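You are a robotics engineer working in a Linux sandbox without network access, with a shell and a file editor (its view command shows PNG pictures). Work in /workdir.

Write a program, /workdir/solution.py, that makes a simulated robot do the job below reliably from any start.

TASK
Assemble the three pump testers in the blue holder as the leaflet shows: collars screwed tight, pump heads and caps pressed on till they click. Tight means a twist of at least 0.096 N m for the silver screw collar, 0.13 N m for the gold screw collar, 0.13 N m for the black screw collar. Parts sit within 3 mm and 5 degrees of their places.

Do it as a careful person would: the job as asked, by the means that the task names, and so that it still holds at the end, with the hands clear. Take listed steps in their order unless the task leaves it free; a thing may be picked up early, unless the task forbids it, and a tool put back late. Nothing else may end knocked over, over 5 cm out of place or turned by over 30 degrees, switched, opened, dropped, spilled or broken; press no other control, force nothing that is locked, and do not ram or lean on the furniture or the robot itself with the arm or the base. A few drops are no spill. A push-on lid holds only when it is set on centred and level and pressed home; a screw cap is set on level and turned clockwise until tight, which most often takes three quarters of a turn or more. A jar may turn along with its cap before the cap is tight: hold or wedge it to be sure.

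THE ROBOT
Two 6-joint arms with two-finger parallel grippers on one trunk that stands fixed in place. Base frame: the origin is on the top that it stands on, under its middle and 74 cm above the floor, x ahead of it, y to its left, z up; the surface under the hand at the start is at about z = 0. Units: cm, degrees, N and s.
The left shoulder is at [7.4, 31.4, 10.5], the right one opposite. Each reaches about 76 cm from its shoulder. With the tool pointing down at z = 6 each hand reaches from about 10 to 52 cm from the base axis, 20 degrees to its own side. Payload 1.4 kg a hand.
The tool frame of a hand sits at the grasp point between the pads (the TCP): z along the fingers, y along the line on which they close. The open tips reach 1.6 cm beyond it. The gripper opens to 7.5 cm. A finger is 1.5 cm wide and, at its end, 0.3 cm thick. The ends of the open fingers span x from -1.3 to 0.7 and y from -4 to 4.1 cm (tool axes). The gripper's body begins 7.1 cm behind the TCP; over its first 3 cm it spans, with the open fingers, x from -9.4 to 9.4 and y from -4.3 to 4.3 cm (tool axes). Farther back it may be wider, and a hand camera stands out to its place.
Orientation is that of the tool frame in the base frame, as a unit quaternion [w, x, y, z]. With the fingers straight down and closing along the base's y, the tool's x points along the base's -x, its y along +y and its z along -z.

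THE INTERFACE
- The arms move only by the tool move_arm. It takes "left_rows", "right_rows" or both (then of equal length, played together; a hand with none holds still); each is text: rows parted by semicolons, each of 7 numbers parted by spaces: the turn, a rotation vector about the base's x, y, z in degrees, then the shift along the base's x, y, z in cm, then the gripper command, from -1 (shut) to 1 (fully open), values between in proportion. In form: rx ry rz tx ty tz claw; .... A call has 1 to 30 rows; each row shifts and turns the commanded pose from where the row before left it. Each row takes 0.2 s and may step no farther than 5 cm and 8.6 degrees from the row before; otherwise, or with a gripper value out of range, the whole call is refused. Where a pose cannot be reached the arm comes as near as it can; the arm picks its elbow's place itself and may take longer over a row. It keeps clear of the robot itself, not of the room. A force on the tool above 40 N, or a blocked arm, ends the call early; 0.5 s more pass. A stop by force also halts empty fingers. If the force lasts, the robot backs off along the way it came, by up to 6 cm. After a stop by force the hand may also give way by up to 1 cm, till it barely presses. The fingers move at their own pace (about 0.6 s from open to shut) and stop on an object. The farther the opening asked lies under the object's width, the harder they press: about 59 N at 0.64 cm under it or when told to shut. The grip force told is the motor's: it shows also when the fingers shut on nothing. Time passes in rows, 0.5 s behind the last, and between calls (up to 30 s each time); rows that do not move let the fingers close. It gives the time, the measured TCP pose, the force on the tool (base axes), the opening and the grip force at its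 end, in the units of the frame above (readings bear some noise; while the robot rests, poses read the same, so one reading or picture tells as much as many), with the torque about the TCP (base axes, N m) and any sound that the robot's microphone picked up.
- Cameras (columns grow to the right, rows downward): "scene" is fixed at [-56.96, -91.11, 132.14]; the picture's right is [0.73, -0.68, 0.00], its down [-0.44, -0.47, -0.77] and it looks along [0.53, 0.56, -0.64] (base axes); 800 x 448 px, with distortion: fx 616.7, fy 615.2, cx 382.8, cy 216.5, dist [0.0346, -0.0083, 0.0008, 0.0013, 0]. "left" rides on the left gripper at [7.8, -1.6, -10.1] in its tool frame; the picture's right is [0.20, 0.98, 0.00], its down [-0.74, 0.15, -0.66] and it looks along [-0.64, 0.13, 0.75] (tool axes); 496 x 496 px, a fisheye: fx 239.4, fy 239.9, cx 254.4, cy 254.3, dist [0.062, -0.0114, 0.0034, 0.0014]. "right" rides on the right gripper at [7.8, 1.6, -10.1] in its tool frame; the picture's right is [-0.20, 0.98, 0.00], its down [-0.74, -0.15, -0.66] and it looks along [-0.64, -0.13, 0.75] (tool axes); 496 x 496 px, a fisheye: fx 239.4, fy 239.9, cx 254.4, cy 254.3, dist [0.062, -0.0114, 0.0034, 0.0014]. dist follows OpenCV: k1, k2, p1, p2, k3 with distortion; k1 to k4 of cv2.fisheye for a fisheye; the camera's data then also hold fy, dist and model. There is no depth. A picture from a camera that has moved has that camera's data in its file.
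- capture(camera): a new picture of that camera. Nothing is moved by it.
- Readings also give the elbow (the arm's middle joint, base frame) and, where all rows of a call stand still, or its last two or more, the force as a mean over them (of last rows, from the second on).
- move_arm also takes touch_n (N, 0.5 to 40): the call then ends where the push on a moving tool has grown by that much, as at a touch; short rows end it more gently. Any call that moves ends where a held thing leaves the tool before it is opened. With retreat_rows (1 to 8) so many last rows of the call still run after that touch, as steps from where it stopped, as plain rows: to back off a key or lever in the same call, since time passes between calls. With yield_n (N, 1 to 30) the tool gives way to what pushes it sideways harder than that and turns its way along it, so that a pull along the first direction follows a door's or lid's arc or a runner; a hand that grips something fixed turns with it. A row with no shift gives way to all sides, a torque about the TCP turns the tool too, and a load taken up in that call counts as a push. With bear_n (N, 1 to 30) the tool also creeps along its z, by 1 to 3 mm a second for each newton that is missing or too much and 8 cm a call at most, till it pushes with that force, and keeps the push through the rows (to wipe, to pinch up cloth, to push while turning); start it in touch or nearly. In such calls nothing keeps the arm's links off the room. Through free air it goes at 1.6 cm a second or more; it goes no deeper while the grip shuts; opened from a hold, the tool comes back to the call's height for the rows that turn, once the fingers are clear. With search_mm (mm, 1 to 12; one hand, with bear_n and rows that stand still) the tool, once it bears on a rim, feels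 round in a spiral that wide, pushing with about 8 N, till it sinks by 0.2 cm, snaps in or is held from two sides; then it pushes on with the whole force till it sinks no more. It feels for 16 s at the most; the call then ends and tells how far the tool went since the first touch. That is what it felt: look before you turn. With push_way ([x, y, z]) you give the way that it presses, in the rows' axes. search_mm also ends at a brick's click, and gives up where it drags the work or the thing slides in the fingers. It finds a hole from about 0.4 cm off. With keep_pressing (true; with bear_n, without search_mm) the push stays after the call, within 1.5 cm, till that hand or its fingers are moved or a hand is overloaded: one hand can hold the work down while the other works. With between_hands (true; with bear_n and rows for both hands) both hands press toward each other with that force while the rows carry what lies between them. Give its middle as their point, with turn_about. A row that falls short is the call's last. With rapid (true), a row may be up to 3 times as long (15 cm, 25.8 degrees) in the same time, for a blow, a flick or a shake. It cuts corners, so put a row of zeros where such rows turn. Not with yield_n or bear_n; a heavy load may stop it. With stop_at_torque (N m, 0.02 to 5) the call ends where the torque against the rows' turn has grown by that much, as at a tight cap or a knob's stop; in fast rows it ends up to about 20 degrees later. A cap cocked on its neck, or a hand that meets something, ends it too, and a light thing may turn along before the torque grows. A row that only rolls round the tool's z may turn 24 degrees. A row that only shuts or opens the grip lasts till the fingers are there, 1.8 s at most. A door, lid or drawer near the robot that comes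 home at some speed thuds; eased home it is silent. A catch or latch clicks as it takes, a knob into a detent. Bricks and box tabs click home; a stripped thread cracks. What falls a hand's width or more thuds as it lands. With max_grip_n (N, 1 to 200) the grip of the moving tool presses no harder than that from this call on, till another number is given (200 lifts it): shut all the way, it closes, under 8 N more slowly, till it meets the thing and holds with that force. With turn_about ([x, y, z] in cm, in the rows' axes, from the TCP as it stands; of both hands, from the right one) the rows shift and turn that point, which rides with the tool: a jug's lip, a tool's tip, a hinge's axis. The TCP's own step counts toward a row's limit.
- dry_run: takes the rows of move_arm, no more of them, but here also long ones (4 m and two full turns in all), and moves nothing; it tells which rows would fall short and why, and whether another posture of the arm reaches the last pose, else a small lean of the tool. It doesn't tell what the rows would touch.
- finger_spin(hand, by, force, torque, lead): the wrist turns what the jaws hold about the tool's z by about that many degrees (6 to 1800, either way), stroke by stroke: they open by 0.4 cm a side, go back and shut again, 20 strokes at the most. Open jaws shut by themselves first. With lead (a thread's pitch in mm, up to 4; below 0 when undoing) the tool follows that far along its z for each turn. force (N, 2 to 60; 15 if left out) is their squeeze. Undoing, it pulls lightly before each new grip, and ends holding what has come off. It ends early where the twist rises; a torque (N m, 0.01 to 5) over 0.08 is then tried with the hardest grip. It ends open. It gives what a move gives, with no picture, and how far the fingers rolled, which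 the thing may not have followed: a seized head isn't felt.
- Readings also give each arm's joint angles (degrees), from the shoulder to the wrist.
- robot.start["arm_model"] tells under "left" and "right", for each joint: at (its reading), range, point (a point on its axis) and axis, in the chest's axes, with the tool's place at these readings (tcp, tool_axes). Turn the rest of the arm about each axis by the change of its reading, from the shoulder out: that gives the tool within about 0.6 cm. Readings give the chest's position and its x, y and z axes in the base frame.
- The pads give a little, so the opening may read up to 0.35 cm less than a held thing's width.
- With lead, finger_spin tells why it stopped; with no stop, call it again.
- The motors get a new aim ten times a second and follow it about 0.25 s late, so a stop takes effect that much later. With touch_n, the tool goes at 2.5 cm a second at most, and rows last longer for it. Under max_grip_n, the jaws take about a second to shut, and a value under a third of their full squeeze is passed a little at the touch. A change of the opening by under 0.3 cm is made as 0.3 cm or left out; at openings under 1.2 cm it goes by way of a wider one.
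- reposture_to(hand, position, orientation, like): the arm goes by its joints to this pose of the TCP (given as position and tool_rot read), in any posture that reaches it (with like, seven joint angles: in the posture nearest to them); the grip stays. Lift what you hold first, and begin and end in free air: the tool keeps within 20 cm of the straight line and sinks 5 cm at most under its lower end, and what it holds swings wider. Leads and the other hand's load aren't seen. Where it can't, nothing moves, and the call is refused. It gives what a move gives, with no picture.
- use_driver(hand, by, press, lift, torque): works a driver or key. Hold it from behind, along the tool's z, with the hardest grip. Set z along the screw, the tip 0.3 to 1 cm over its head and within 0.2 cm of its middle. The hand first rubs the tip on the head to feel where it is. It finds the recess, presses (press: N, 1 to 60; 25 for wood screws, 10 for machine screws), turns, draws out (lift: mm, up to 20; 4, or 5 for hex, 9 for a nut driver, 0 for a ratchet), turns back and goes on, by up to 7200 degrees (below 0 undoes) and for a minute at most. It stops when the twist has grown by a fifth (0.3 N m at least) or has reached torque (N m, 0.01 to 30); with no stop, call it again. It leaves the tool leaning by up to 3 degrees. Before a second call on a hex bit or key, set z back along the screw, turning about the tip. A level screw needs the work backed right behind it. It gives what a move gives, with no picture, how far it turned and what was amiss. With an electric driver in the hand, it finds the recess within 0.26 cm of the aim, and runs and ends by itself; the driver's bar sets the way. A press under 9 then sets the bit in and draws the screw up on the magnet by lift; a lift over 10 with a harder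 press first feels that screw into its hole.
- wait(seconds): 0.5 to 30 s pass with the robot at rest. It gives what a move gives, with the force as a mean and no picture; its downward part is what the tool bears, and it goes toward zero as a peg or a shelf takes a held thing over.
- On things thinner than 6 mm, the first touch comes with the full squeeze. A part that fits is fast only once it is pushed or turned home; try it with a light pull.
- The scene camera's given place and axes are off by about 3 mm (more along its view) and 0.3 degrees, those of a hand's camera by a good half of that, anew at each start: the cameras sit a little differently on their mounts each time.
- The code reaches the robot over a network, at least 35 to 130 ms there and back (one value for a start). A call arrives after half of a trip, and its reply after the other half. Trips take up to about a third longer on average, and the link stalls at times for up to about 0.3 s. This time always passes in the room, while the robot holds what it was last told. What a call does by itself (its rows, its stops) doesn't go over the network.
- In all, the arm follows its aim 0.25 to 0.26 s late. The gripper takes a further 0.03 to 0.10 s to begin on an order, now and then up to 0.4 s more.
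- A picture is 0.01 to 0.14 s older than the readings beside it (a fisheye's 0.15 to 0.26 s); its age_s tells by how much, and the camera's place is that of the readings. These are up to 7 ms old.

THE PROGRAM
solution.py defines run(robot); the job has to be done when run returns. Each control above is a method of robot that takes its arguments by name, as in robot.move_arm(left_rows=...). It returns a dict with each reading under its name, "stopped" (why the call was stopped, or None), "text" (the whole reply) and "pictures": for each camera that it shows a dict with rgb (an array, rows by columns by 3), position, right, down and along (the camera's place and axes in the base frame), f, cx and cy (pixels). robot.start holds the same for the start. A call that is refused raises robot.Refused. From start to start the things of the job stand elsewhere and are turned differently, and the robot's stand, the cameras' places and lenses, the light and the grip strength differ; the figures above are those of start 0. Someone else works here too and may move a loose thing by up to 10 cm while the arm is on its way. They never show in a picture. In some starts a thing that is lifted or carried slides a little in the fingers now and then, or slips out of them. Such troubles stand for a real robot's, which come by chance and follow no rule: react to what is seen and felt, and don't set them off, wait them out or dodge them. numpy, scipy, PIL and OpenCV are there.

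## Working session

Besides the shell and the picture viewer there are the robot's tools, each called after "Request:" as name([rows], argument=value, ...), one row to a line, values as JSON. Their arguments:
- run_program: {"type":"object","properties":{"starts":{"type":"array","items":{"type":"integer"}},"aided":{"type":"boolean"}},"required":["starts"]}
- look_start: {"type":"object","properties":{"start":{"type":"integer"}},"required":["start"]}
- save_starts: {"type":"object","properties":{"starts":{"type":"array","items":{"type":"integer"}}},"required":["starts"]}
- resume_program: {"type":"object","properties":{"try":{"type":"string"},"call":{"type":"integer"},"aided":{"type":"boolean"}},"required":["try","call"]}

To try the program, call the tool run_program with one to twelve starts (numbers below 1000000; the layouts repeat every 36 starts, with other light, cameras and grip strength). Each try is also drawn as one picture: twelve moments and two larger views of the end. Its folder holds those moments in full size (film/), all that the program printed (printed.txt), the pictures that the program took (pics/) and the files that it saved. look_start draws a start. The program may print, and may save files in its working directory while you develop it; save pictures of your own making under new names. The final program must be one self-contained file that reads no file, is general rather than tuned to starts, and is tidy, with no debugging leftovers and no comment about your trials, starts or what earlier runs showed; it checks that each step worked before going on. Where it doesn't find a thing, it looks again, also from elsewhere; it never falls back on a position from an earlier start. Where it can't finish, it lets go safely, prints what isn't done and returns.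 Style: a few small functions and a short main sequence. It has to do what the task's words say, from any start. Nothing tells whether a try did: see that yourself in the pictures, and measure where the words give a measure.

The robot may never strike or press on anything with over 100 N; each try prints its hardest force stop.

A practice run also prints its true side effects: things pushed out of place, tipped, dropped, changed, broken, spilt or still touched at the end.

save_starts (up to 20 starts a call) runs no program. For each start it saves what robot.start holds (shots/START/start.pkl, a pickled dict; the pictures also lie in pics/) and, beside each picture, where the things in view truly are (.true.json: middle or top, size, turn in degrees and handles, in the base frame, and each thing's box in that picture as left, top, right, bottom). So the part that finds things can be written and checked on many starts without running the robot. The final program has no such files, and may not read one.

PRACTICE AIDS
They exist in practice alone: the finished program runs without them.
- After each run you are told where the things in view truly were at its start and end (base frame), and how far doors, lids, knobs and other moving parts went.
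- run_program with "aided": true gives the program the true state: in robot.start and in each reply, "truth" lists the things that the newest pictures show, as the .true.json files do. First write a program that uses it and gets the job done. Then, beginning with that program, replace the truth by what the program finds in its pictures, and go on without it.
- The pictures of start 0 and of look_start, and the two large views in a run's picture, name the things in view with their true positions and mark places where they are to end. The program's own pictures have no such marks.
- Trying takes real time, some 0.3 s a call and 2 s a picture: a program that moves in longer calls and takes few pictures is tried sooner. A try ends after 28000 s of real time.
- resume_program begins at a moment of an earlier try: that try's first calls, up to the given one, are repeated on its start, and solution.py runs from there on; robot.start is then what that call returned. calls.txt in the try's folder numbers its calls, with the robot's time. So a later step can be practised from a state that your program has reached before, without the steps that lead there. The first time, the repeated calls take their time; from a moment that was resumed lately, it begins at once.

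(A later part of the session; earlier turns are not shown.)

```bash
cd /workdir && cat src/d_parts.py src/e_sight.py
```

```text
# ---------------------------------------------------------------- the parts

KINDS = ("bottle", "pump", "collar", "head", "cap")
NECK_HEIGHT, FLANGE = 1.5, 0.15


def circle(radius, z):
    """Points round a level circle, with its directions there."""
    R = turn(2, np.linspace(0, 2 * np.pi, int(8 * radius) + 8, endpoint=False))
    return np.stack([radius * R[..., 0] + z * UP, R[..., 1]], 1)


@dataclass(frozen=True)
class Grasp:
    """Where on a part's axis the fingers close and on what width; a twist makes them close along that axis."""
    height: float
    width: float
    twist: float = 0.0
    roll: float = 0.0
    short: float = 0.0  # by how much they stop short, to pinch with their very ends


@dataclass(eq=False)
class Part:
    """A part with its pose: z runs up its axis from its seat, x points to its label or nozzle."""
    kind: str
    tester: Tester
    p: np.ndarray = None
    R: np.ndarray = None
    sureness: float = 0.0  # how sure it is which way the labels or the open end face
    missed: tuple = ()  # the places at which it has gone missing, the latest first
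    fell: bool = False
    engaged: bool = False  # it is on its thread or half pressed on, and must not be lifted
    turned: float = 0.0  # how far it has been screwed on
    done: bool = False

    def __str__(self):
        return f"{self.tester.bottle} {self.kind}"

    def sections(self):
        """Rows (radius, bottom, top) up the axis; a bottle's first is square."""
        t = self.tester
        return {"bottle": [(t.width / 2, 0, t.height - NECK_HEIGHT), (t.neck / 2, t.height - NECK_HEIGHT, t.height)],
                "pump": [(0.15, 2.7 - t.pump_length, -2), (0.5, -2, 0), (t.neck / 2 - 0.05, 0, FLANGE),
                         (0.57, FLANGE, 1.5), (0.25, 1.5, 2.7)],
                "collar": [(t.collar / 2 + 0.15, 0, 0.5), (t.collar / 2, 0.5, 1.8)],
                "head": [(t.head / 2, 0, 1.6)],
                "cap": [(t.collar / 2 + 0.22, 0, 5)]}[self.kind]

    def rings(self):
        """Rows (radius, height) of the circles that show on it besides its sections' rims."""
        t, r = self.tester, self.sections()[0][0]
        return {"bottle": [(t.neck / 2 - 0.33, t.height)], "collar": [(0.66, 1.8)],
                "cap": [(r, 0.95), (r - 0.27, 5)]}.get(self.kind, [])

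    @property
    def middle(self):
        return self.p + self.R[:, 2] * (self.sections()[0][1] + self.sections()[-1][2]) / 2

    @property
    def on_table(self):
        return self.middle[2] < (self.tester.height / 2 + 0.3 if self.kind == "bottle" else 3)

    def covers(self, points, margin):
        """Which points (in its own frame) lie within it, or less than a margin outside."""
        inside = np.zeros(points.shape[:-1], bool)
        for k, (r, foot, top) in enumerate(self.sections()):
            out = np.abs(points[..., :2]).max(-1) if (self.kind, k) == ("bottle", 0) else norm(points[..., :2])
            inside |= (out < r + margin) & (points[..., 2] > foot - margin) & (points[..., 2] < top + margin)
        return inside

    def marks(self, eye):
        """Points on the edges that it shows to an eye, and the directions of these edges."""
        eye = (eye - self.p) @ self.R
        rows = [circle(r, z) for r, z in self.rings()]
        for k, (r, foot, top) in enumerate(self.sections()):
            heights = np.linspace(foot, top, int(2 * (top - foot)) + 3)[1:-1]
            if (self.kind, k) == ("bottle", 0):
                rows += [outline(rectangle(-r, r, -r, r, z), [6] * 4)[:, :2] for z in (foot, top)]
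                sides = grid((0.05 - r, r - 0.05), (0.05 - r, r - 0.05))
            else:
                rows += [circle(r, foot), circle(r, top)]
                a = np.arctan2(eye[1], eye[0]) + vec(-1, 1) * np.arccos(min(r / norm(eye[:2]), 1))
                sides = r * np.c_[np.cos(a), np.sin(a)]
            rows.append([((*side, z), UP) for side in sides for z in heights])
        points, ways = np.vstack(rows).transpose(1, 0, 2)
        rays = points + np.geomspace(0.1, 9, 14)[:, None, None] * unit(eye - points)
        shown = ~self.covers(rays, -0.02).any(0)
        return points[shown] @ self.R.T + self.p, ways[shown] @ self.R.T

    def patches(self, eye):
        """Its paints, each with points that show this paint to an eye."""
        t, r = self.tester, self.sections()[0][0]
        rings = {"bottle": [(t.bottle, 0.6 * r, 1), (t.bottle, 0.4 * r, t.height - 1.2)],
                 "pump": [(t.colour, 0.3, 0.8), ("silver", 0.3, -1)],
                 "collar": [(t.colour, 0.65 * r, 0.6), (t.colour, 0.8 * r, 1.6)],
                 "head": [(t.colour, 0.45 * r, 0.6), (t.colour, 0.45 * r, 1.4)],
                 "cap": [(t.colour, r, 0.45), ("silver", 0.6 * r, 2.7)]}[self.kind]
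        for paint, radius, z in rings:
            ring = circle(radius, 0)[:, 0] @ self.R.T
            facing = ring[np.argsort(ring @ (self.p - eye))[:7]] if radius == r else ring
            yield paint, self.p + self.R[:, 2] * z + facing

    def stances(self, upset):
        """The ways in which it may rest on the table: as it was laid out, or after a fall."""
        lying = list(turn(2, np.arange(0, 360, 20) * DEG) @ turn(1, (84 if self.kind == "pump" else 90) * DEG))
        standing = list(turn(2, np.arange(0, 90, 15) * DEG)) if self.kind == "bottle" else [np.eye(3)]
        if not upset:
            return lying if self.kind == "cap" else standing
        return lying + {"bottle": standing, "pump": []}.get(self.kind, standing + [turn(0, np.pi)])

    def resting(self, spot, R):
        """A copy that rests on the table with its middle (a pump: with its flange) over a spot."""
        r, foot, top = np.array(self.sections()).T
        height = np.max(r * norm(R[:2, 2]) - np.minimum(foot * R[2, 2], top * R[2, 2]))
        centre = 0 if self.kind == "pump" else top[-1] / 2
        return Part(self.kind, self.tester, vec(*spot[:2] - R[:2, 2] * centre, height), R)

    def go(self, other):
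        self.p, self.R = other.p, other.R

    def lost(self, why, fell=False):
        """Forgets its pose; gives the trouble to raise."""
        self.missed, self.fell, self.p = (self.middle, *self.missed), fell, None
        self.sureness, self.engaged, self.turned, self.done = 0.0, False, 0.0, False
        return Trouble(f"the {self} {why}")

    def placed(self, p, R):
        """A copy, taken from one frame into another."""
        return Part(self.kind, self.tester, p + R @ self.p, R @ self.R)

    def moved(self, motion):
        """A copy, shifted and turned about its middle."""
        R = exp(motion[3:])
        return Part(self.kind, self.tester, self.middle + motion[:3] + R @ (self.p - self.middle), R @ self.R)

    def solids(self):
        solids = [post(0, 0, r, top, foot) for r, foot, top in self.sections()]
        if self.kind == "bottle":
            solids[0] = Solid(solids[0].centre, solids[0].half + solids[0].radius * vec(1, 1, 0))
        return [solid.moved(self.p, self.R) for solid in solids]

    def balls(self):
        """Balls (x, y, z, radius) that cover it."""
        wide = 1.3 if self.kind == "bottle" else 1
        return np.array([(*self.p + self.R[:, 2] * z, r * wide) for r, foot, top in self.sections()
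                         for z in np.linspace(foot + 0.6 * r, top - 0.3 * r, int((top - foot) / 1.2) + 1)])

    def grasps(self):
        """The ways in which fingers can hold it; the first serves for seating it."""
        t, wide, rolls = self.tester, 2 * self.sections()[0][0], (-13 * DEG, 13 * DEG)
        return {"bottle": [Grasp(t.height - 3.2, wide), Grasp(t.height - 0.6, t.neck)], "pump": [Grasp(1.35, 1.14)],
                "collar": [Grasp(1.55, t.collar)] + [Grasp(1.7, t.collar, roll=roll) for roll in rolls],
                "head": [Grasp(1.1, wide), Grasp(0.9, wide, short=0.4)] + [Grasp(1.45, wide, roll=roll) for roll in rolls],
                "cap": [Grasp(3.6, wide), Grasp(2, wide), Grasp(2.5, 5, twist=np.pi / 2)]}[self.kind]

    def seated(self, cell):
        """A copy at its place in the finished tester."""
        t = self.tester
        mouth = POCKET_FLOOR + t.height
        z = {"bottle": POCKET_FLOOR, "pump": mouth, "collar": mouth - 1.3, "head": mouth + 1.8, "cap": mouth - 0.9}[self.kind]
        p, R = cell.frame()
        return Part(self.kind, t, p + R @ vec(0, t.pocket_y, z), R)

    def gates(self):
        """Rows (height above its seat, free drop below, play) of the edges on which it may catch on its way down."""
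        return {"bottle": [(HOLDER_TOP - POCKET_FLOOR, 1.6, 0.18)], "pump": [(self.tester.pump_length - 2.7, 3.8, 0.6), (2, 2, 0.2)],
                "collar": [(2.7, 1.1, 0.5), (1.5, 0.9, 0.18)], "head": [(0.8, 0.7, 0.2)],
                "cap": [(4.3, 1.2, 0.6), (1.45, 1.2, 0.19)]}[self.kind]

    def ledge(self):
        """How far aside of its seat it is sure to land on what stands there, and at what height above the seat."""
        return {"bottle": (0.7, HOLDER_TOP - POCKET_FLOOR), "collar": (self.tester.collar / 2 - 0.05, 3.93),
                "head": (0.6, 0.8), "cap": (self.tester.collar / 2 - 0.1, 4.3)}[self.kind]

    @property
    def rise(self):
        """How far above this place it is clear of what holds it."""
        seated = {"bottle": 5, "pump": self.tester.pump_length - 1.2, "collar": 5.3, "head": 2.4, "cap": 5.8}[self.kind]
        return 4 if self.on_table and self.kind != "bottle" else seated

    def racked(self, cell):
        """A copy of a pump at its place in the rack."""
        p, R = cell.frame()
        return Part(self.kind, self.tester, p + R @ vec(RACK_X, self.tester.rack_y, RACK_TOP), R)


# ---------------------------------------------------------------- seeing the parts

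# Shades (see below) of the bottles, of the metal and plastic parts and of the holder, less those of the wood.
PAINTS = {"serum": (-0.8, -1.05, -1.6), "foundation": (-0.2, 0.5, -0.15), "cleanser": (-0.3, -1.4, 0.8),
          "silver": (-0.15, -0.7, -0.17), "gold": (-0.45, 1.5, 0.63), "black": (-1.2, -0.75, -0.22),
          "wood": (-0.1, 0, 0), "blue": (-0.7, -2.9, -0.2)}
PAINT_SPREAD = vec(0.4, 0.4, 0.22)
MOTIONS = np.eye(6)


def shades(rgb):
    """Brightness, redness over blueness, and greenness, on a logarithmic scale."""
    return np.log(rgb + 8) @ np.float32([[1, 9, -7], [1, 0, 14], [1, -9, -7]]) / 3


def edge_field(view):
    """How sharply an edge stands out at each pixel, as a vector at twice the edge's angle."""
    if view.field is None:
        image = cv2.GaussianBlur(shades(view.rgb) * np.float32([1, 0.4, 0.3]), (0, 0), 0.7)
        gx, gy = (cv2.Scharr(image, cv2.CV_32F, *order) / 32 for order in ((1, 0), (0, 1)))
        energy = cv2.GaussianBlur((gx * gx + gy * gy).sum(2), (0, 0), 2.5) + 0.025 ** 2
        view.field = np.dstack([(gy * gy - gx * gx).sum(2), -2 * (gx * gy).sum(2)]) / energy[..., None]
    return view.field


def wood_shade(view):
    if view.wood is None:
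        seen = shades(view.rgb[10:300:5, ::5]).reshape(-1, 3)
        wooden = seen[(seen[:, 1] > 0.9) & (seen[:, 0] > 3.8)]
        view.wood = np.median(wooden, 0) if len(wooden) > 60 else vec(4.9, 1.3, 0.2)
    return view.wood


def edge_fit(part, view, motions, hiding=()):
    """How well the part's edges agree with a picture after each small motion (shift, turn)."""
    points, ways = part.marks(view.t)
    shown = visible(view, points, hiding)
    if shown.sum() < 8:
        return np.zeros(len(motions))
    points, ways = points[shown], ways[shown]
    way = unit(view.project(points + 0.01 * ways) - view.project(points))
    doubled = np.c_[way[:, 0] ** 2 - way[:, 1] ** 2, 2 * way[:, 0] * way[:, 1]]
    moved = (points - part.middle) @ exp(motions[:, 3:]).transpose(0, 2, 1) + part.middle + motions[:, None, :3]
    fits = np.tanh(0.6 * (sample(edge_field(view), view.project(moved)) * doubled).sum(-1))
    return fits.sum(1) / max(len(points), len(shown) / 2)


def fit(part, view, ranges, steps, hiding=()):
    """The part moved, by up to the given motions either way, to where it fits a picture best; and how well."""
    ranges = np.array(ranges)
    for _ in range(3):
        motions = grid(*[np.linspace(-1, 1, n) for n in steps]) @ ranges
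        scores = edge_fit(part, view, motions, hiding)
        part = part.moved(motions[scores.argmax()])
        ranges, steps = ranges * 1.5 / (np.array(steps)[:, None] - 1), [5] * len(steps)
    return part, scores.max()


def paint_shares(view, paint, points):
    """For each point, the chance that what shows there has the paint."""
    seen = shades(sample(view.rgb, view.project(points))) - wood_shade(view)
    likeness = 1 / (1 + norm((seen[:, None] - np.float32(list(PAINTS.values()))) / PAINT_SPREAD) ** 2) ** 2
    return likeness[:, list(PAINTS).index(paint)] / likeness.sum(1)


def paint_fit(part, view, hiding=()):
    """How well a picture shows the part's own colours at its place, and wood beside it (0 to 1)."""

    def share(paint, points):
        points = points[~behind(hiding, view.t, points)]
        return paint_shares(view, paint, points).mean() if len(points) else 0.4

    ring = circle(part.sections()[0][0] + 1.2, 0)[:, 0] + part.middle * vec(1, 1, 0)
    beside_it = share("wood", ring[np.argsort(norm(ring - view.t))[:len(ring) // 2]])
    return np.prod([share(*patch) ** 0.5 for patch in part.patches(view.t)]) * (0.65 + 0.35 * beside_it)


def label_evidence(bottle, view, hiding):
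    """How much a picture speaks for the labels, with their red strips, being on the bottle's x faces."""
    r, evidence = bottle.tester.width / 2, 0.0
    strips = grid(bottle.tester.height - 4.6 + vec(-0.4, 0, 0.4, 1.3), np.linspace(0.7 - r, r - 0.7, 7), [r])[:, ::-1]
    for k, R in enumerate(bottle.R @ turn(2, np.arange(4) * np.pi / 2)):
        points = strips @ R.T + bottle.p
        facing = unit(view.t - points[10]) @ R[:, 0]
        if facing > 0.2 and visible(view, points, hiding).mean() > 0.8:
            red, green, _ = np.log(sample(view.rgb, view.project(points)) + 8).T
            redness = np.median((red - green).reshape(4, 7), 1)
            evidence += (-1) ** k * facing * np.clip((redness[:3].max() - redness[3] - 0.2) / 0.15, -1, 2)
    return evidence


def band_evidence(cap, view, hiding):
    """How much a picture speaks for the band round the cap's open end being where its pose has it."""
    ring = circle(cap.sections()[0][0], 0)[:, 0] @ cap.R.T
    facing = ring[np.argsort(ring @ (cap.p - view.t))[:7]]
    points = cap.p + facing + vec(0.55, 1.5, 3.5, 4.45)[:, None, None] * cap.R[:, 2]
    if visible(view, points.reshape(-1, 3), hiding).mean() < 0.9:
        return 0.0
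    steps = np.minimum(norm(np.diff(shades(sample(view.rgb, view.project(points))), axis=0)), 0.8).mean(1)
    return 8 * (steps[0] - steps[2]) * norm(np.cross(unit(view.t - cap.middle), cap.R[:, 2])) ** 4


def orient(cell, part, views):
    """Settles which faces of a bottle bear the labels, or which end of a cap is open."""
    test = {"bottle": label_evidence, "cap": band_evidence}.get(part.kind)
    hiding, evidence = cell.furniture() + cell.part_solids([part]), min(part.sureness, 1.5)
    for view in best_views(views, part.middle, hiding, 8) if test else ():
        seen, score = fit(part, view, 0.6 * MOTIONS[:2], (9, 9), hiding)
        evidence += test(seen, view, hiding) * np.clip(3 * score, 0, 1) * 25 / norm(view.t - part.p)
    if evidence < 0:
        part.go(part.moved(np.r_[0, 0, 0, part.R[:, 2] * np.pi / 2 if part.kind == "bottle" else part.R[:, 0] * np.pi]))
    part.sureness = abs(evidence)


def oddness(views, xs, ys):
    """A map of how unlike bare wood the table looks in all pictures that show it."""
    points = np.stack(np.broadcast_arrays(xs[:, None], ys, 0.9), -1)
    total, weight = np.zeros((2, len(xs), len(ys)))
    for view in views:
        seen = shades(sample(cv2.GaussianBlur(view.rgb, (0, 0), 0.8), view.project(points)))
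        wooden = np.float32(norm((seen - wood_shade(view)) / vec(0.55, 0.6, 0.3)) < 1)[..., None]
        around = cv2.blur(seen * wooden, (31, 31)) / (cv2.blur(wooden, (31, 31))[..., None] + 1e-6)
        quality = sight(view.arm, view.R[None], view.t[None], points.reshape(-1, 3)).reshape(total.shape)
        total += quality * np.log(cv2.blur(np.minimum(norm(seen - around), 0.6), (3, 3)) + 0.02)
        weight += quality
    return np.float32(np.exp(total / (weight + 1e-9)) * (weight > 0.05))


def table_map(cell, views):
    xs, ys = np.arange(2, 56, 0.25), cell.holder[1] + np.arange(-58, 57, 0.25)
    return oddness(views, xs, ys), grid(xs, ys, [0.3]).reshape(len(xs), len(ys), 3)


def find_fixtures(cell):
    """Fits the leaflet's foot and the plates of the robot's stand to where the bare wood ends."""
    odd, points = table_map(cell, cell.views)

    def level(poses, xs, ys):
        at = grid(xs, ys, [0]) @ turn(2, -poses[:, 2]) + poses[:, None] * vec(1, 1, 0)
        return np.minimum(sample(odd, 4 * (at - points[0, 0])[..., 1::-1]), 0.5).mean(1)

    poses = grid(np.arange(2, 20, 0.4), np.arange(-32, -15, 0.5), np.arange(-12, 13) * DEG) + cell.holder
    width, depth = np.arange(-20.8, 21, 1.3), (0.5, 2, 3.5, 5)
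    front = 2 * level(poses, (-0.45, 1.2), width) - level(poses, [-2.05], width)
    sides = level(poses, depth, (-20.3, 20.3)) - level(poses, depth, (-22.5, 22.5))
    cell.leaflet = poses[np.argmax(front + sides / 2)]
    poses, width = grid(np.arange(-3, 3, 0.1), [0], [0]), np.r_[21:40:1.5, -39:-20:1.5]
    cell.stand = poses[np.argmax(level(poses, (9.1, 9.4), width) - level(poses, (10.2, 10.5), width))]


def odd_spots(cell, views, known):
    """Places on the table where something lies that is none of the known solids."""
    odd, points = table_map(cell, views)
    taken = np.min([solid.distance(points) for solid in known], 0) < 0.9
    odd[taken] = 0.05
    blobs = cv2.GaussianBlur(odd, (0, 0), 2) + cv2.GaussianBlur(odd, (0, 0), 5) - 1.5 * cv2.GaussianBlur(odd, (0, 0), 11)
    peaks = (blobs == maximum_filter(blobs, 15)) & (blobs > 0.1) & ~taken
    return points[peaks][np.argsort(-blobs[peaks])][:45]


def painted_spots(cell, part, views, known):
    """The places on the table at which the pictures agree best on the part's paint."""
    xs, ys = np.arange(2, 56, 0.5), cell.holder[1] + np.arange(-58, 57, 0.5)
    paint, height = (part.tester.bottle, 2.5) if part.kind == "bottle" else (part.tester.colour, 0.9)
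    points = grid(xs, ys, [height])
    total, weight = np.zeros((2, len(points)))
    for view in views:
        quality = sight(view.arm, view.R[None], view.t[None], points)[0]
        total += quality * paint_shares(view, paint, points)
        weight += quality
    free = np.min([solid.distance(points) for solid in known], 0) > 0.7
    share = cv2.GaussianBlur((free * total / (weight + 0.3)).reshape(len(xs), -1), (0, 0), height)
    peaks = np.flatnonzero((share == maximum_filter(share, 7)) & (share > 0.15))
    return points[peaks[np.argsort(-share.flat[peaks])[:4]]]


def best_views(views, point, hiding, count=5):
    worth = [sight(view.arm, view.R[None], view.t[None], point[None])[0, 0] / norm(view.t - point) for view in views]
    ranked = (views[i] for i in np.argsort(worth)[::-1] if worth[i] > 0)
    return list(islice((view for view in ranked if not behind(hiding, view.t, point[None])[0]), count))


def weigh(part, views, reach, hiding):
    """The part shifted to where it fits several pictures best, each with some slack; and how well."""
    offsets = np.arange(-reach, reach + 0.01, 0.25)
    motions = grid(offsets, offsets) @ MOTIONS[:2]
    slack = 0.25 * norm(motions[:, None] - motions) ** 2
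    fits = np.array([edge_fit(part, view, motions, hiding) - slack for view in views])
    weights = [1 / norm(view.t - part.p) for view in views]
    scores = np.average(fits.max(2), 0, weights)
    best = scores.argmax()
    paints = [paint_fit(part.moved(motions[i]), view, hiding) for i, view in zip(fits[:, best].argmax(1), views)]
    return part.moved(motions[best]), (scores[best] + 0.45 * np.average(paints, 0, weights)) * (1 - 0.3 / len(views))


def recognise(part, spot, views, stances, hiding):
    """The best pose for a part near a spot on the table, and its score."""
    guesses = [part.resting(spot, R) for R in stances]
    if np.mean([paint_shares(view, *list(guesses[0].patches(view.t))[1]) for view in views]) < 0.12:
        return None, 0.0
    best = max((weigh(guess, views[:3], 1.5, hiding) for guess in guesses), key=lambda found: found[1])[0]
    turns = (-10, -5, 0, 5, 10) if part.kind == "bottle" or abs(best.R[2, 2]) < 0.5 else (0,)
    return max((weigh(best.moved(MOTIONS[5] * a * DEG), views, 1, hiding) for a in turns), key=lambda found: found[1])


def find_parts(cell, parts, views, upset=False, enough=0.36):
    """Gives poses to those parts that the pictures show on the table."""
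    known, found, places = cell.furniture() + cell.part_solids(parts), [], []
    hints = [(spot, parts) for spot in odd_spots(cell, views, known)]
    hints += [(spot, [part]) for part in parts for spot in painted_spots(cell, part, views, known)]
    for spot, likely in hints:
        near = best_views(views, vec(*spot[:2], 1.3), known)
        hiding = [solid for solid in known if solid.distance(spot + UP) < 4]
        found += [(*recognise(part, spot, near, part.stances(upset), hiding), part) for part in likely if near]
    found = [(guess, score * 0.75 ** sum(norm(guess.middle - place) < 1.5 for place in part.missed), part)
             for guess, score, part in found if score > 0.25 and min(solid.distance(guess.middle * vec(1, 1, 0.1)) for solid in known) > 0.6]
    for guess, score, part in sorted(found, key=lambda entry: -entry[1]):
        place = next((place for place in places if norm(guess.middle - next(iter(place.values()))[0].middle) < 3), None)
        if place is None:
            places.append(place := {})
        place.setdefault(part, (guess, score))
    scores = np.array([[place.get(part, (None, 0))[1] for place in places] for part in parts])
    for i, j in zip(*linear_sum_assignment(scores, maximize=True)):
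        if scores[i, j] > enough:
            parts[i].go(places[j][parts[i]][0])
            orient(cell, parts[i], views)
```

```bash
cd /workdir && cat src/f_plan.py src/h_main.py
```

```text
# ---------------------------------------------------------------- planning grasps

SPINS = np.arange(0, 360, 7.5) * DEG
PITCHES = np.arange(-125, 126, 5) * DEG
BEST_PITCH = {"bottle": 15, "pump": 30, "collar": 15, "head": 15, "cap": 55}
PRESSED = ("head", "cap")
PLAY = 1.2  # how much wider than a part the fingers open


@dataclass
class Move:
    """One carry: the arm, its hold on the part where it lies, and the part's next place."""
    arm: Arm
    grasp: Grasp
    pitch: float
    spin: float
    goal: Part
    score: float
    index: tuple  # of the hold among the scores


def tool_pose(part, grasp, spin, pitch):
    """The tool's pose when it holds a part."""
    R = part.R @ attitude(spin, pitch, grasp.roll) @ turn(2, grasp.twist)
    return part.p + part.R[:, 2] * grasp.height - R @ (GRIP + grasp.short * UP), R


def hold_room(cell, arm, part, p, R, width, rise, more=()):
    """How safe tool poses on a part are (0 to 1), from its place up to a height above it."""
    rises = 0, rise / 2, rise
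    stack = [other for other in cell.parts if other.tester is part.tester and (
        other.kind == part.kind or other.p is not None and norm((other.p - part.p)[:2]) < 1)]
    hand, solids = hand_balls(arm.side, width + PLAY), cell.solids(arm, stack) + list(more)
    hand = hand[hand[:, 3] > 0.46] if part.kind == "pump" else hand
    slack = np.min([arm.slack(inverse(arm.shoulder, p + UP * z, R)) for z in (-0.5, *rises)], 0)
    score = np.minimum(0.3 + slack / (9 * DEG), 1) * (slack > 0)
    for z in rises:
        if (left := score > 0).any():
            q = inverse(arm.shoulder, p[left] + UP * z, R[left])
            allowed = 0.25 + 0.75 * allowed_room(arm.side, arm.to_motors(q), width + PLAY)
            score[left] = np.minimum(score[left], (np.minimum(clearance(arm.shoulder, q, hand, solids), allowed) + cell.leeway) / 1.65)
    if part.on_table and (left := score > 0).any():  # the camera should see it from above
        near = [solid for solid in solids if solid.distance(part.middle) < 9]
        score[left] *= 1 - 0.6 * behind(near, part.middle, p[left] + R[left] @ arm.mount[0] + 4 * UP)
    elif part.kind in PRESSED and (left := score > 0).any():
        strength = np.minimum(arm.strength(inverse(arm.shoulder, p[left], R[left]), width) / 36, 1)
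        score[left] *= 0.05 + 0.95 * strength ** 3 if part.engaged else 0.7 + 0.3 * strength
    return np.maximum(score, 0)


def novelty(cell, arm, part, p, R):
    """A factor that counts against tool poses like those in which the part has given trouble."""
    factor = np.ones(len(p))
    for name, other, p0, R0 in cell.tried:
        if name == str(part) and other is arm:
            factor *= 1 - 0.4 * np.exp(-(norm(log(R @ R0.T)) / (20 * DEG)) ** 2) * (norm(p - p0) < 3)
    return factor


def hold_scores(cell, part, more=()):
    """How good each hold (arm, grasp, spin, pitch) on a part is, for taking it from its place or setting it there."""
    spin, pitch = grid(SPINS, PITCHES).T
    best = (15 if part.engaged else BEST_PITCH[part.kind]) * DEG
    scores = np.zeros((2, len(part.grasps()), len(spin)))
    for (a, arm), (g, grasp) in product(enumerate(cell.arms), enumerate(part.grasps())):
        p, R = tool_pose(part, grasp, spin, pitch)
        fits = (np.abs(R[:, 2, 1]) < 0.3) & (R[:, 2, 2] < 0.05) & (part.on_table or g == 0)
        fits &= np.cos(4 * spin) > 0.999 if (part.kind, g) == ("bottle", 0) else True
        fits &= np.abs(np.sin(pitch)) > 0.999 if grasp.twist else True
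        fits &= abs(part.R[2, 2]) > 0.5 or not grasp.roll
        fits &= np.abs(pitch - 20 * DEG) < 16 * DEG if part.kind == "collar" and not part.on_table else True
        if part.on_table:
            liking = (0.7 - 0.3 * R[:, 2, 2]) * (1 - np.abs(R[:, 2, 1])) * (1 - 0.15 * min(g, 1) - 0.1 * grasp.twist)
        else:
            liking = np.maximum(1 - 0.7 * np.abs(pitch - best), 0.6 - 0.4 * np.abs(pitch + best))
        if fits.any():
            room = hold_room(cell, arm, part, p[fits], R[fits], grasp.width, part.rise, more)
            scores[a, g, fits] = room * np.maximum(liking[fits], 0) * novelty(cell, arm, part, p[fits], R[fits])
    return scores.reshape(2, -1, len(SPINS), len(PITCHES))


def best_move(cell, here, there, goal):
    """The move with the best hold that suits two places. A standing round part may arrive spun any way."""
    apart = np.subtract.outer(SPINS, SPINS)[..., None]
    alike = np.cos(2 * apart) > 0.999 if goal.kind == "bottle" else np.ones(apart.shape)
    here, there = here[:, :, :, None], there[:, :, None]
    both = (0.8 * np.minimum(here, there) + 0.2 * here * there) * alike
    arm, grasp, spin, _, pitch = np.unravel_index(both.argmax(), both.shape)
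    return Move(cell.arms[arm], goal.grasps()[grasp], PITCHES[pitch], SPINS[spin], goal, both.max(), (arm, grasp, spin, pitch))


def leave(cell, part, move):
    """How good a hold can be at best, for the room that the controller leaves it. Near the robot's body a dry run tells."""
    arm, opening = move.arm, move.grasp.width + PLAY
    p, R = tool_pose(part, move.grasp, move.spin, move.pitch)
    shifts = np.vstack([vec(1, 0.5, 0)[:, None] * part.rise * UP] + [r * turn(2, np.arange(4) * np.pi / 2)[..., 0] for r in (0.25, 0.6)])
    q = arm.to_motors(inverse(arm.shoulder, p + shifts, R))
    q = np.clip(np.where(np.isnan(q), q[2], q), LOWEST, HIGHEST)
    if allowed_room(arm.side, q, opening).min() > 1.5 and abs(q[2, 0]) < 75 * DEG:
        return 1.0
    cell.park(cell.arms[arm is cell.arms[0]])
    outside = np.clip(q[0] * vec(0.8, 1, 1, 1, 1, 1) - vec(0, 0.15, 0.3, 0, 0, 0), LOWEST, HIGHEST)
    barred = arm.barred(np.vstack([np.linspace(arm.aim, outside, 7)[1:], (outside + q[0]) / 2, q]), opening)
    return min([0 if k < 10 else 0.04 if k < 14 else 0.15 for k in barred if k > 6], default=1.0)


def feasible_move(cell, part, here, there, goal):
    """The best move whose hold the controller allows; those that it does not are marked down in the scores."""
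    while (move := best_move(cell, here, there, goal)).score > 0:
        if here[move.index] <= (most := leave(cell, part, move)):
            break
        here[move.index] = most
    return move


def free_spots(cell, part, count=45):
    """Copies of a part that rest on the bare table, well away from all else."""
    spots = RANDOM.uniform((16, cell.holder[1] - 45, 1), (40, cell.holder[1] + 45, 1), (60 * count, 3))
    room = np.min([solid.distance(spots) for solid in cell.furniture() + cell.part_solids([part])], 0)
    nearest = max([np.eye(3), turn(1, np.pi / 2), turn(1, np.pi)], key=lambda R: -abs(R[2, 2] - part.R[2, 2]))
    stances = [nearest, nearest, np.eye(3)] + [turn(1, np.pi / 2)] * int(part.R[2, 2] < -0.5 or part.kind == "cap")
    spots = spots[np.argsort(-np.minimum(room, 7.5), kind="stable")][:count]
    return [part.resting(spot, turn(2, RANDOM.uniform(0, 2 * np.pi)) @ stances[k % len(stances)])
            for k, spot in enumerate(spots)]


def direct_move(cell, part):
    seat, here = part.seated(cell), hold_scores(cell, part)
    return feasible_move(cell, part, here, here if part.engaged else hold_scores(cell, seat), seat)


def relay_move(cell, part, more=()):
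    """The best move to a spot on the table from which the part is easier to seat."""
    seat, moves = part.seated(cell), []
    here, there = hold_scores(cell, part), hold_scores(cell, seat)
    for spot in free_spots(cell, part):
        at = hold_scores(cell, spot, more)
        moves.append(feasible_move(cell, part, here, at, spot))
        onward = best_move(cell, at, there, seat).score + 0.05 * at.max()
        moves[-1].score = 0.5 * min(moves[-1].score, onward) + 0.1 * moves[-1].score * onward
    return max(moves, key=lambda move: move.score)


def making_room(cell, part):
    """The moves that take a loose neighbour out of the way to a part, each with that neighbour."""
    before, keep_free = hold_scores(cell, part).max(), [post(*part.middle[:2], 12, 5)]
    for other in cell.parts:
        if other is not part and other.p is not None and other.on_table and norm(other.middle - part.middle) < 22:
            p, other.p = other.p, None
            after = hold_scores(cell, part).max()
            other.p = p
            if after > 1.5 * before + 0.1:
                move = relay_move(cell, other, keep_free)
                move.score = min(move.score, 0.5 * after)
                yield other, move


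def choose(cell, parts):
    """The part that is best taken next to get on with the parts of one step, and its move."""
    options = [(part, direct_move(cell, part)) for part in parts]
    if max(move.score for _, move in options) < 0.42:
        options += [(part, relay_move(cell, part)) for part in parts if part.kind != "pump" and not part.engaged]
    if max(move.score for _, move in options) < 0.12:
        options += [option for part in parts for option in making_room(cell, part)]
    part, move = max(options, key=lambda option: option[1].score)
    if move.score < 0.02 and cell.leeway < 0.8:
        cell.leeway += 0.2
        return choose(cell, parts)
    if move.score <= 0:
        cell.leeway = LEEWAY
        if part.on_table and not part.missed:
            raise part.lost("cannot be reached where it seems to be")
        raise Hopeless(f"there is no way to take hold of the {part}")
    return part, move


def hemmed_in(cell):
    """A small part that is better moved out of its corner before the testers stand in the way, and that move."""
    testers = [solid for part in cell.parts for solid in part.seated(cell).solids()]
    for part in cell.parts:
        if part.kind != "bottle" and part.p is not None and part.on_table:
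            later = hold_scores(cell, part, testers).max()
            if later < 0.4 and hold_scores(cell, part).max() > later + 0.12:
                return part, relay_move(cell, part, testers)
    return None


def placing(cell, arm, goal):
    """The best way for the arm to bring the part that it holds to a goal: its score, and the goal spun to suit."""
    spun = goal.R @ turn(2, (0, np.pi) if goal.kind == "bottle" else SPINS)
    R = spun @ arm.held.R.T
    p = goal.p - R @ arm.held.p
    way = np.nan_to_num(norm(inverse(arm.shoulder, p, R) - arm.joints()))
    scores = hold_room(cell, arm, goal, p, R, arm.width, goal.rise) * (1 - 0.04 * way) * (1 - np.abs(R[:, 2, 1]))
    scores *= novelty(cell, arm, goal, p, R)
    return scores.max(), Part(goal.kind, goal.tester, goal.p, spun[scores.argmax()])


# ---------------------------------------------------------------- the job

def explore(cell):
    """Calibrates both arms on the holder, then finds the leaflet and the parts."""
    find_holder(cell)
    for arm in cell.arms:
        calibrate_arm(cell, arm)
        survey(cell, arm, table_points(cell, arm), cell.views)
    for view in cell.views:
        edges = fit_holder(cell, view, np.repeat([0.5 * DEG, 0.3], 3))[1]
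        view.edges = edges if len(edges) > 100 else []
    calibrate(cell, matching_rays(cell.views))
    find_fixtures(cell)
    for part in cell.parts:
        if part.kind == "pump":
            part.go(part.racked(cell))
    find_parts(cell, [part for part in cell.parts if part.p is None], cell.views)
    cell.unknown_height = 0


def fell_home(cell, part):
    """Whether a part that slipped out over its seat, or over the rack, has dropped in there."""
    seat = part.seated(cell)
    for home in [seat] + [part.racked(cell)] * (part.kind == "pump"):
        if part.fell and norm((part.missed[0] - home.p)[:2]) < 2 and part.missed[0][2] > home.middle[2]:
            part.go(home)
            if shows(cell, part, tries=2):
                part.engaged = home is seat
                return True
            part.p = None
    return False


def search(cell, part):
    """Looks for a lost part, first round where it was and then all over the table."""
    cell.unknown_height = part.tester.height + 0.4 if part.kind == "bottle" else 4
    views = []
    for radius, enough in (13, 0.36), (25, 0.36), (200, 0.36), (200, 0.27):
        for arm in sorted(cell.arms, key=lambda arm: arm.is_parked):
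            points = table_points(cell, arm)
            if part.missed:
                points = points[norm((points - part.missed[0])[:, :2]) < radius]
            if len(points) > 8:
                survey(cell, arm, points, views)
        find_parts(cell, [part], views, part.fell or radius > 13, enough)
        if part.p is not None:
            height, cell.unknown_height = cell.unknown_height, 0
            if hold_scores(cell, part).max() > 0:
                return
            part.p, cell.unknown_height = None, height
    raise Hopeless(f"the {part} is not to be found")


def back_off(cell):
    """After a trouble: lifts the working hand clear, and puts down what it holds."""
    for arm in cell.arms:
        if arm.is_parked:
            continue
        if not arm.part and arm.opening == 0:
            release(arm, 4.5)
        else:
            arm.lift(arm.part.seated(cell).rise + 0.5 if arm.part else 4.5)
        if part := arm.part:
            has_slid(cell, arm)
            spots = [part.racked(cell)] if part.kind == "pump" else free_spots(cell, part)
            set_down(cell, arm, max(spots, key=lambda spot: placing(cell, arm, spot)[0]))


def next_move(cell, parts):
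    """Makes one carry toward getting the parts of a step seated."""
    for part in cell.parts:
        if part.p is None and not fell_home(cell, part):
            search(cell, part)
        if part.engaged and not part.done:
            part.go(part.seated(cell).moved(sideways(REST[part.kind] / 2 * UP)))
    early = hemmed_in(cell) if not any(part.done for part in cell.parts) else None
    part, move = early or choose(cell, parts)
    pick(cell, part, move)
    if move.goal.on_table:
        set_down(cell, move.arm, move.goal)
    else:
        seat(cell, move.arm, part)


def assemble(cell):
    """Works through the leaflet's steps, and tries again where something goes wrong."""
    troubled = False
    for _ in range(45):
        if not (left := [part for part in cell.parts if not part.done]):
            return
        try:
            if troubled:
                back_off(cell)
            troubled = False
            next_move(cell, [part for part in left if part.kind == left[0].kind])
        except Trouble as trouble:
            print(f"Trying again: {trouble}.")
            troubled = True
    raise Hopeless("too many tries")


def wind_up(cell):
    """Puts down what is still held, and parks both arms."""
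    for _ in range(3):
        try:
            back_off(cell)
            for arm in cell.arms:
                cell.park(arm)
            return
        except Trouble as trouble:
            print(f"While clearing the hands: {trouble}.")


def run(robot):
    cell = Cell(robot)
    cell.parts = [Part(kind, tester) for kind in KINDS for tester in TESTERS]
    try:
        explore(cell)
        assemble(cell)
    except (Trouble, Hopeless) as trouble:
        print(f"Stopping: {trouble}.")
    wind_up(cell)
    left = [str(part) for part in cell.parts if not part.done]
    print("Not done: " + ", ".join(left) if left else "All three testers are assembled.")
```

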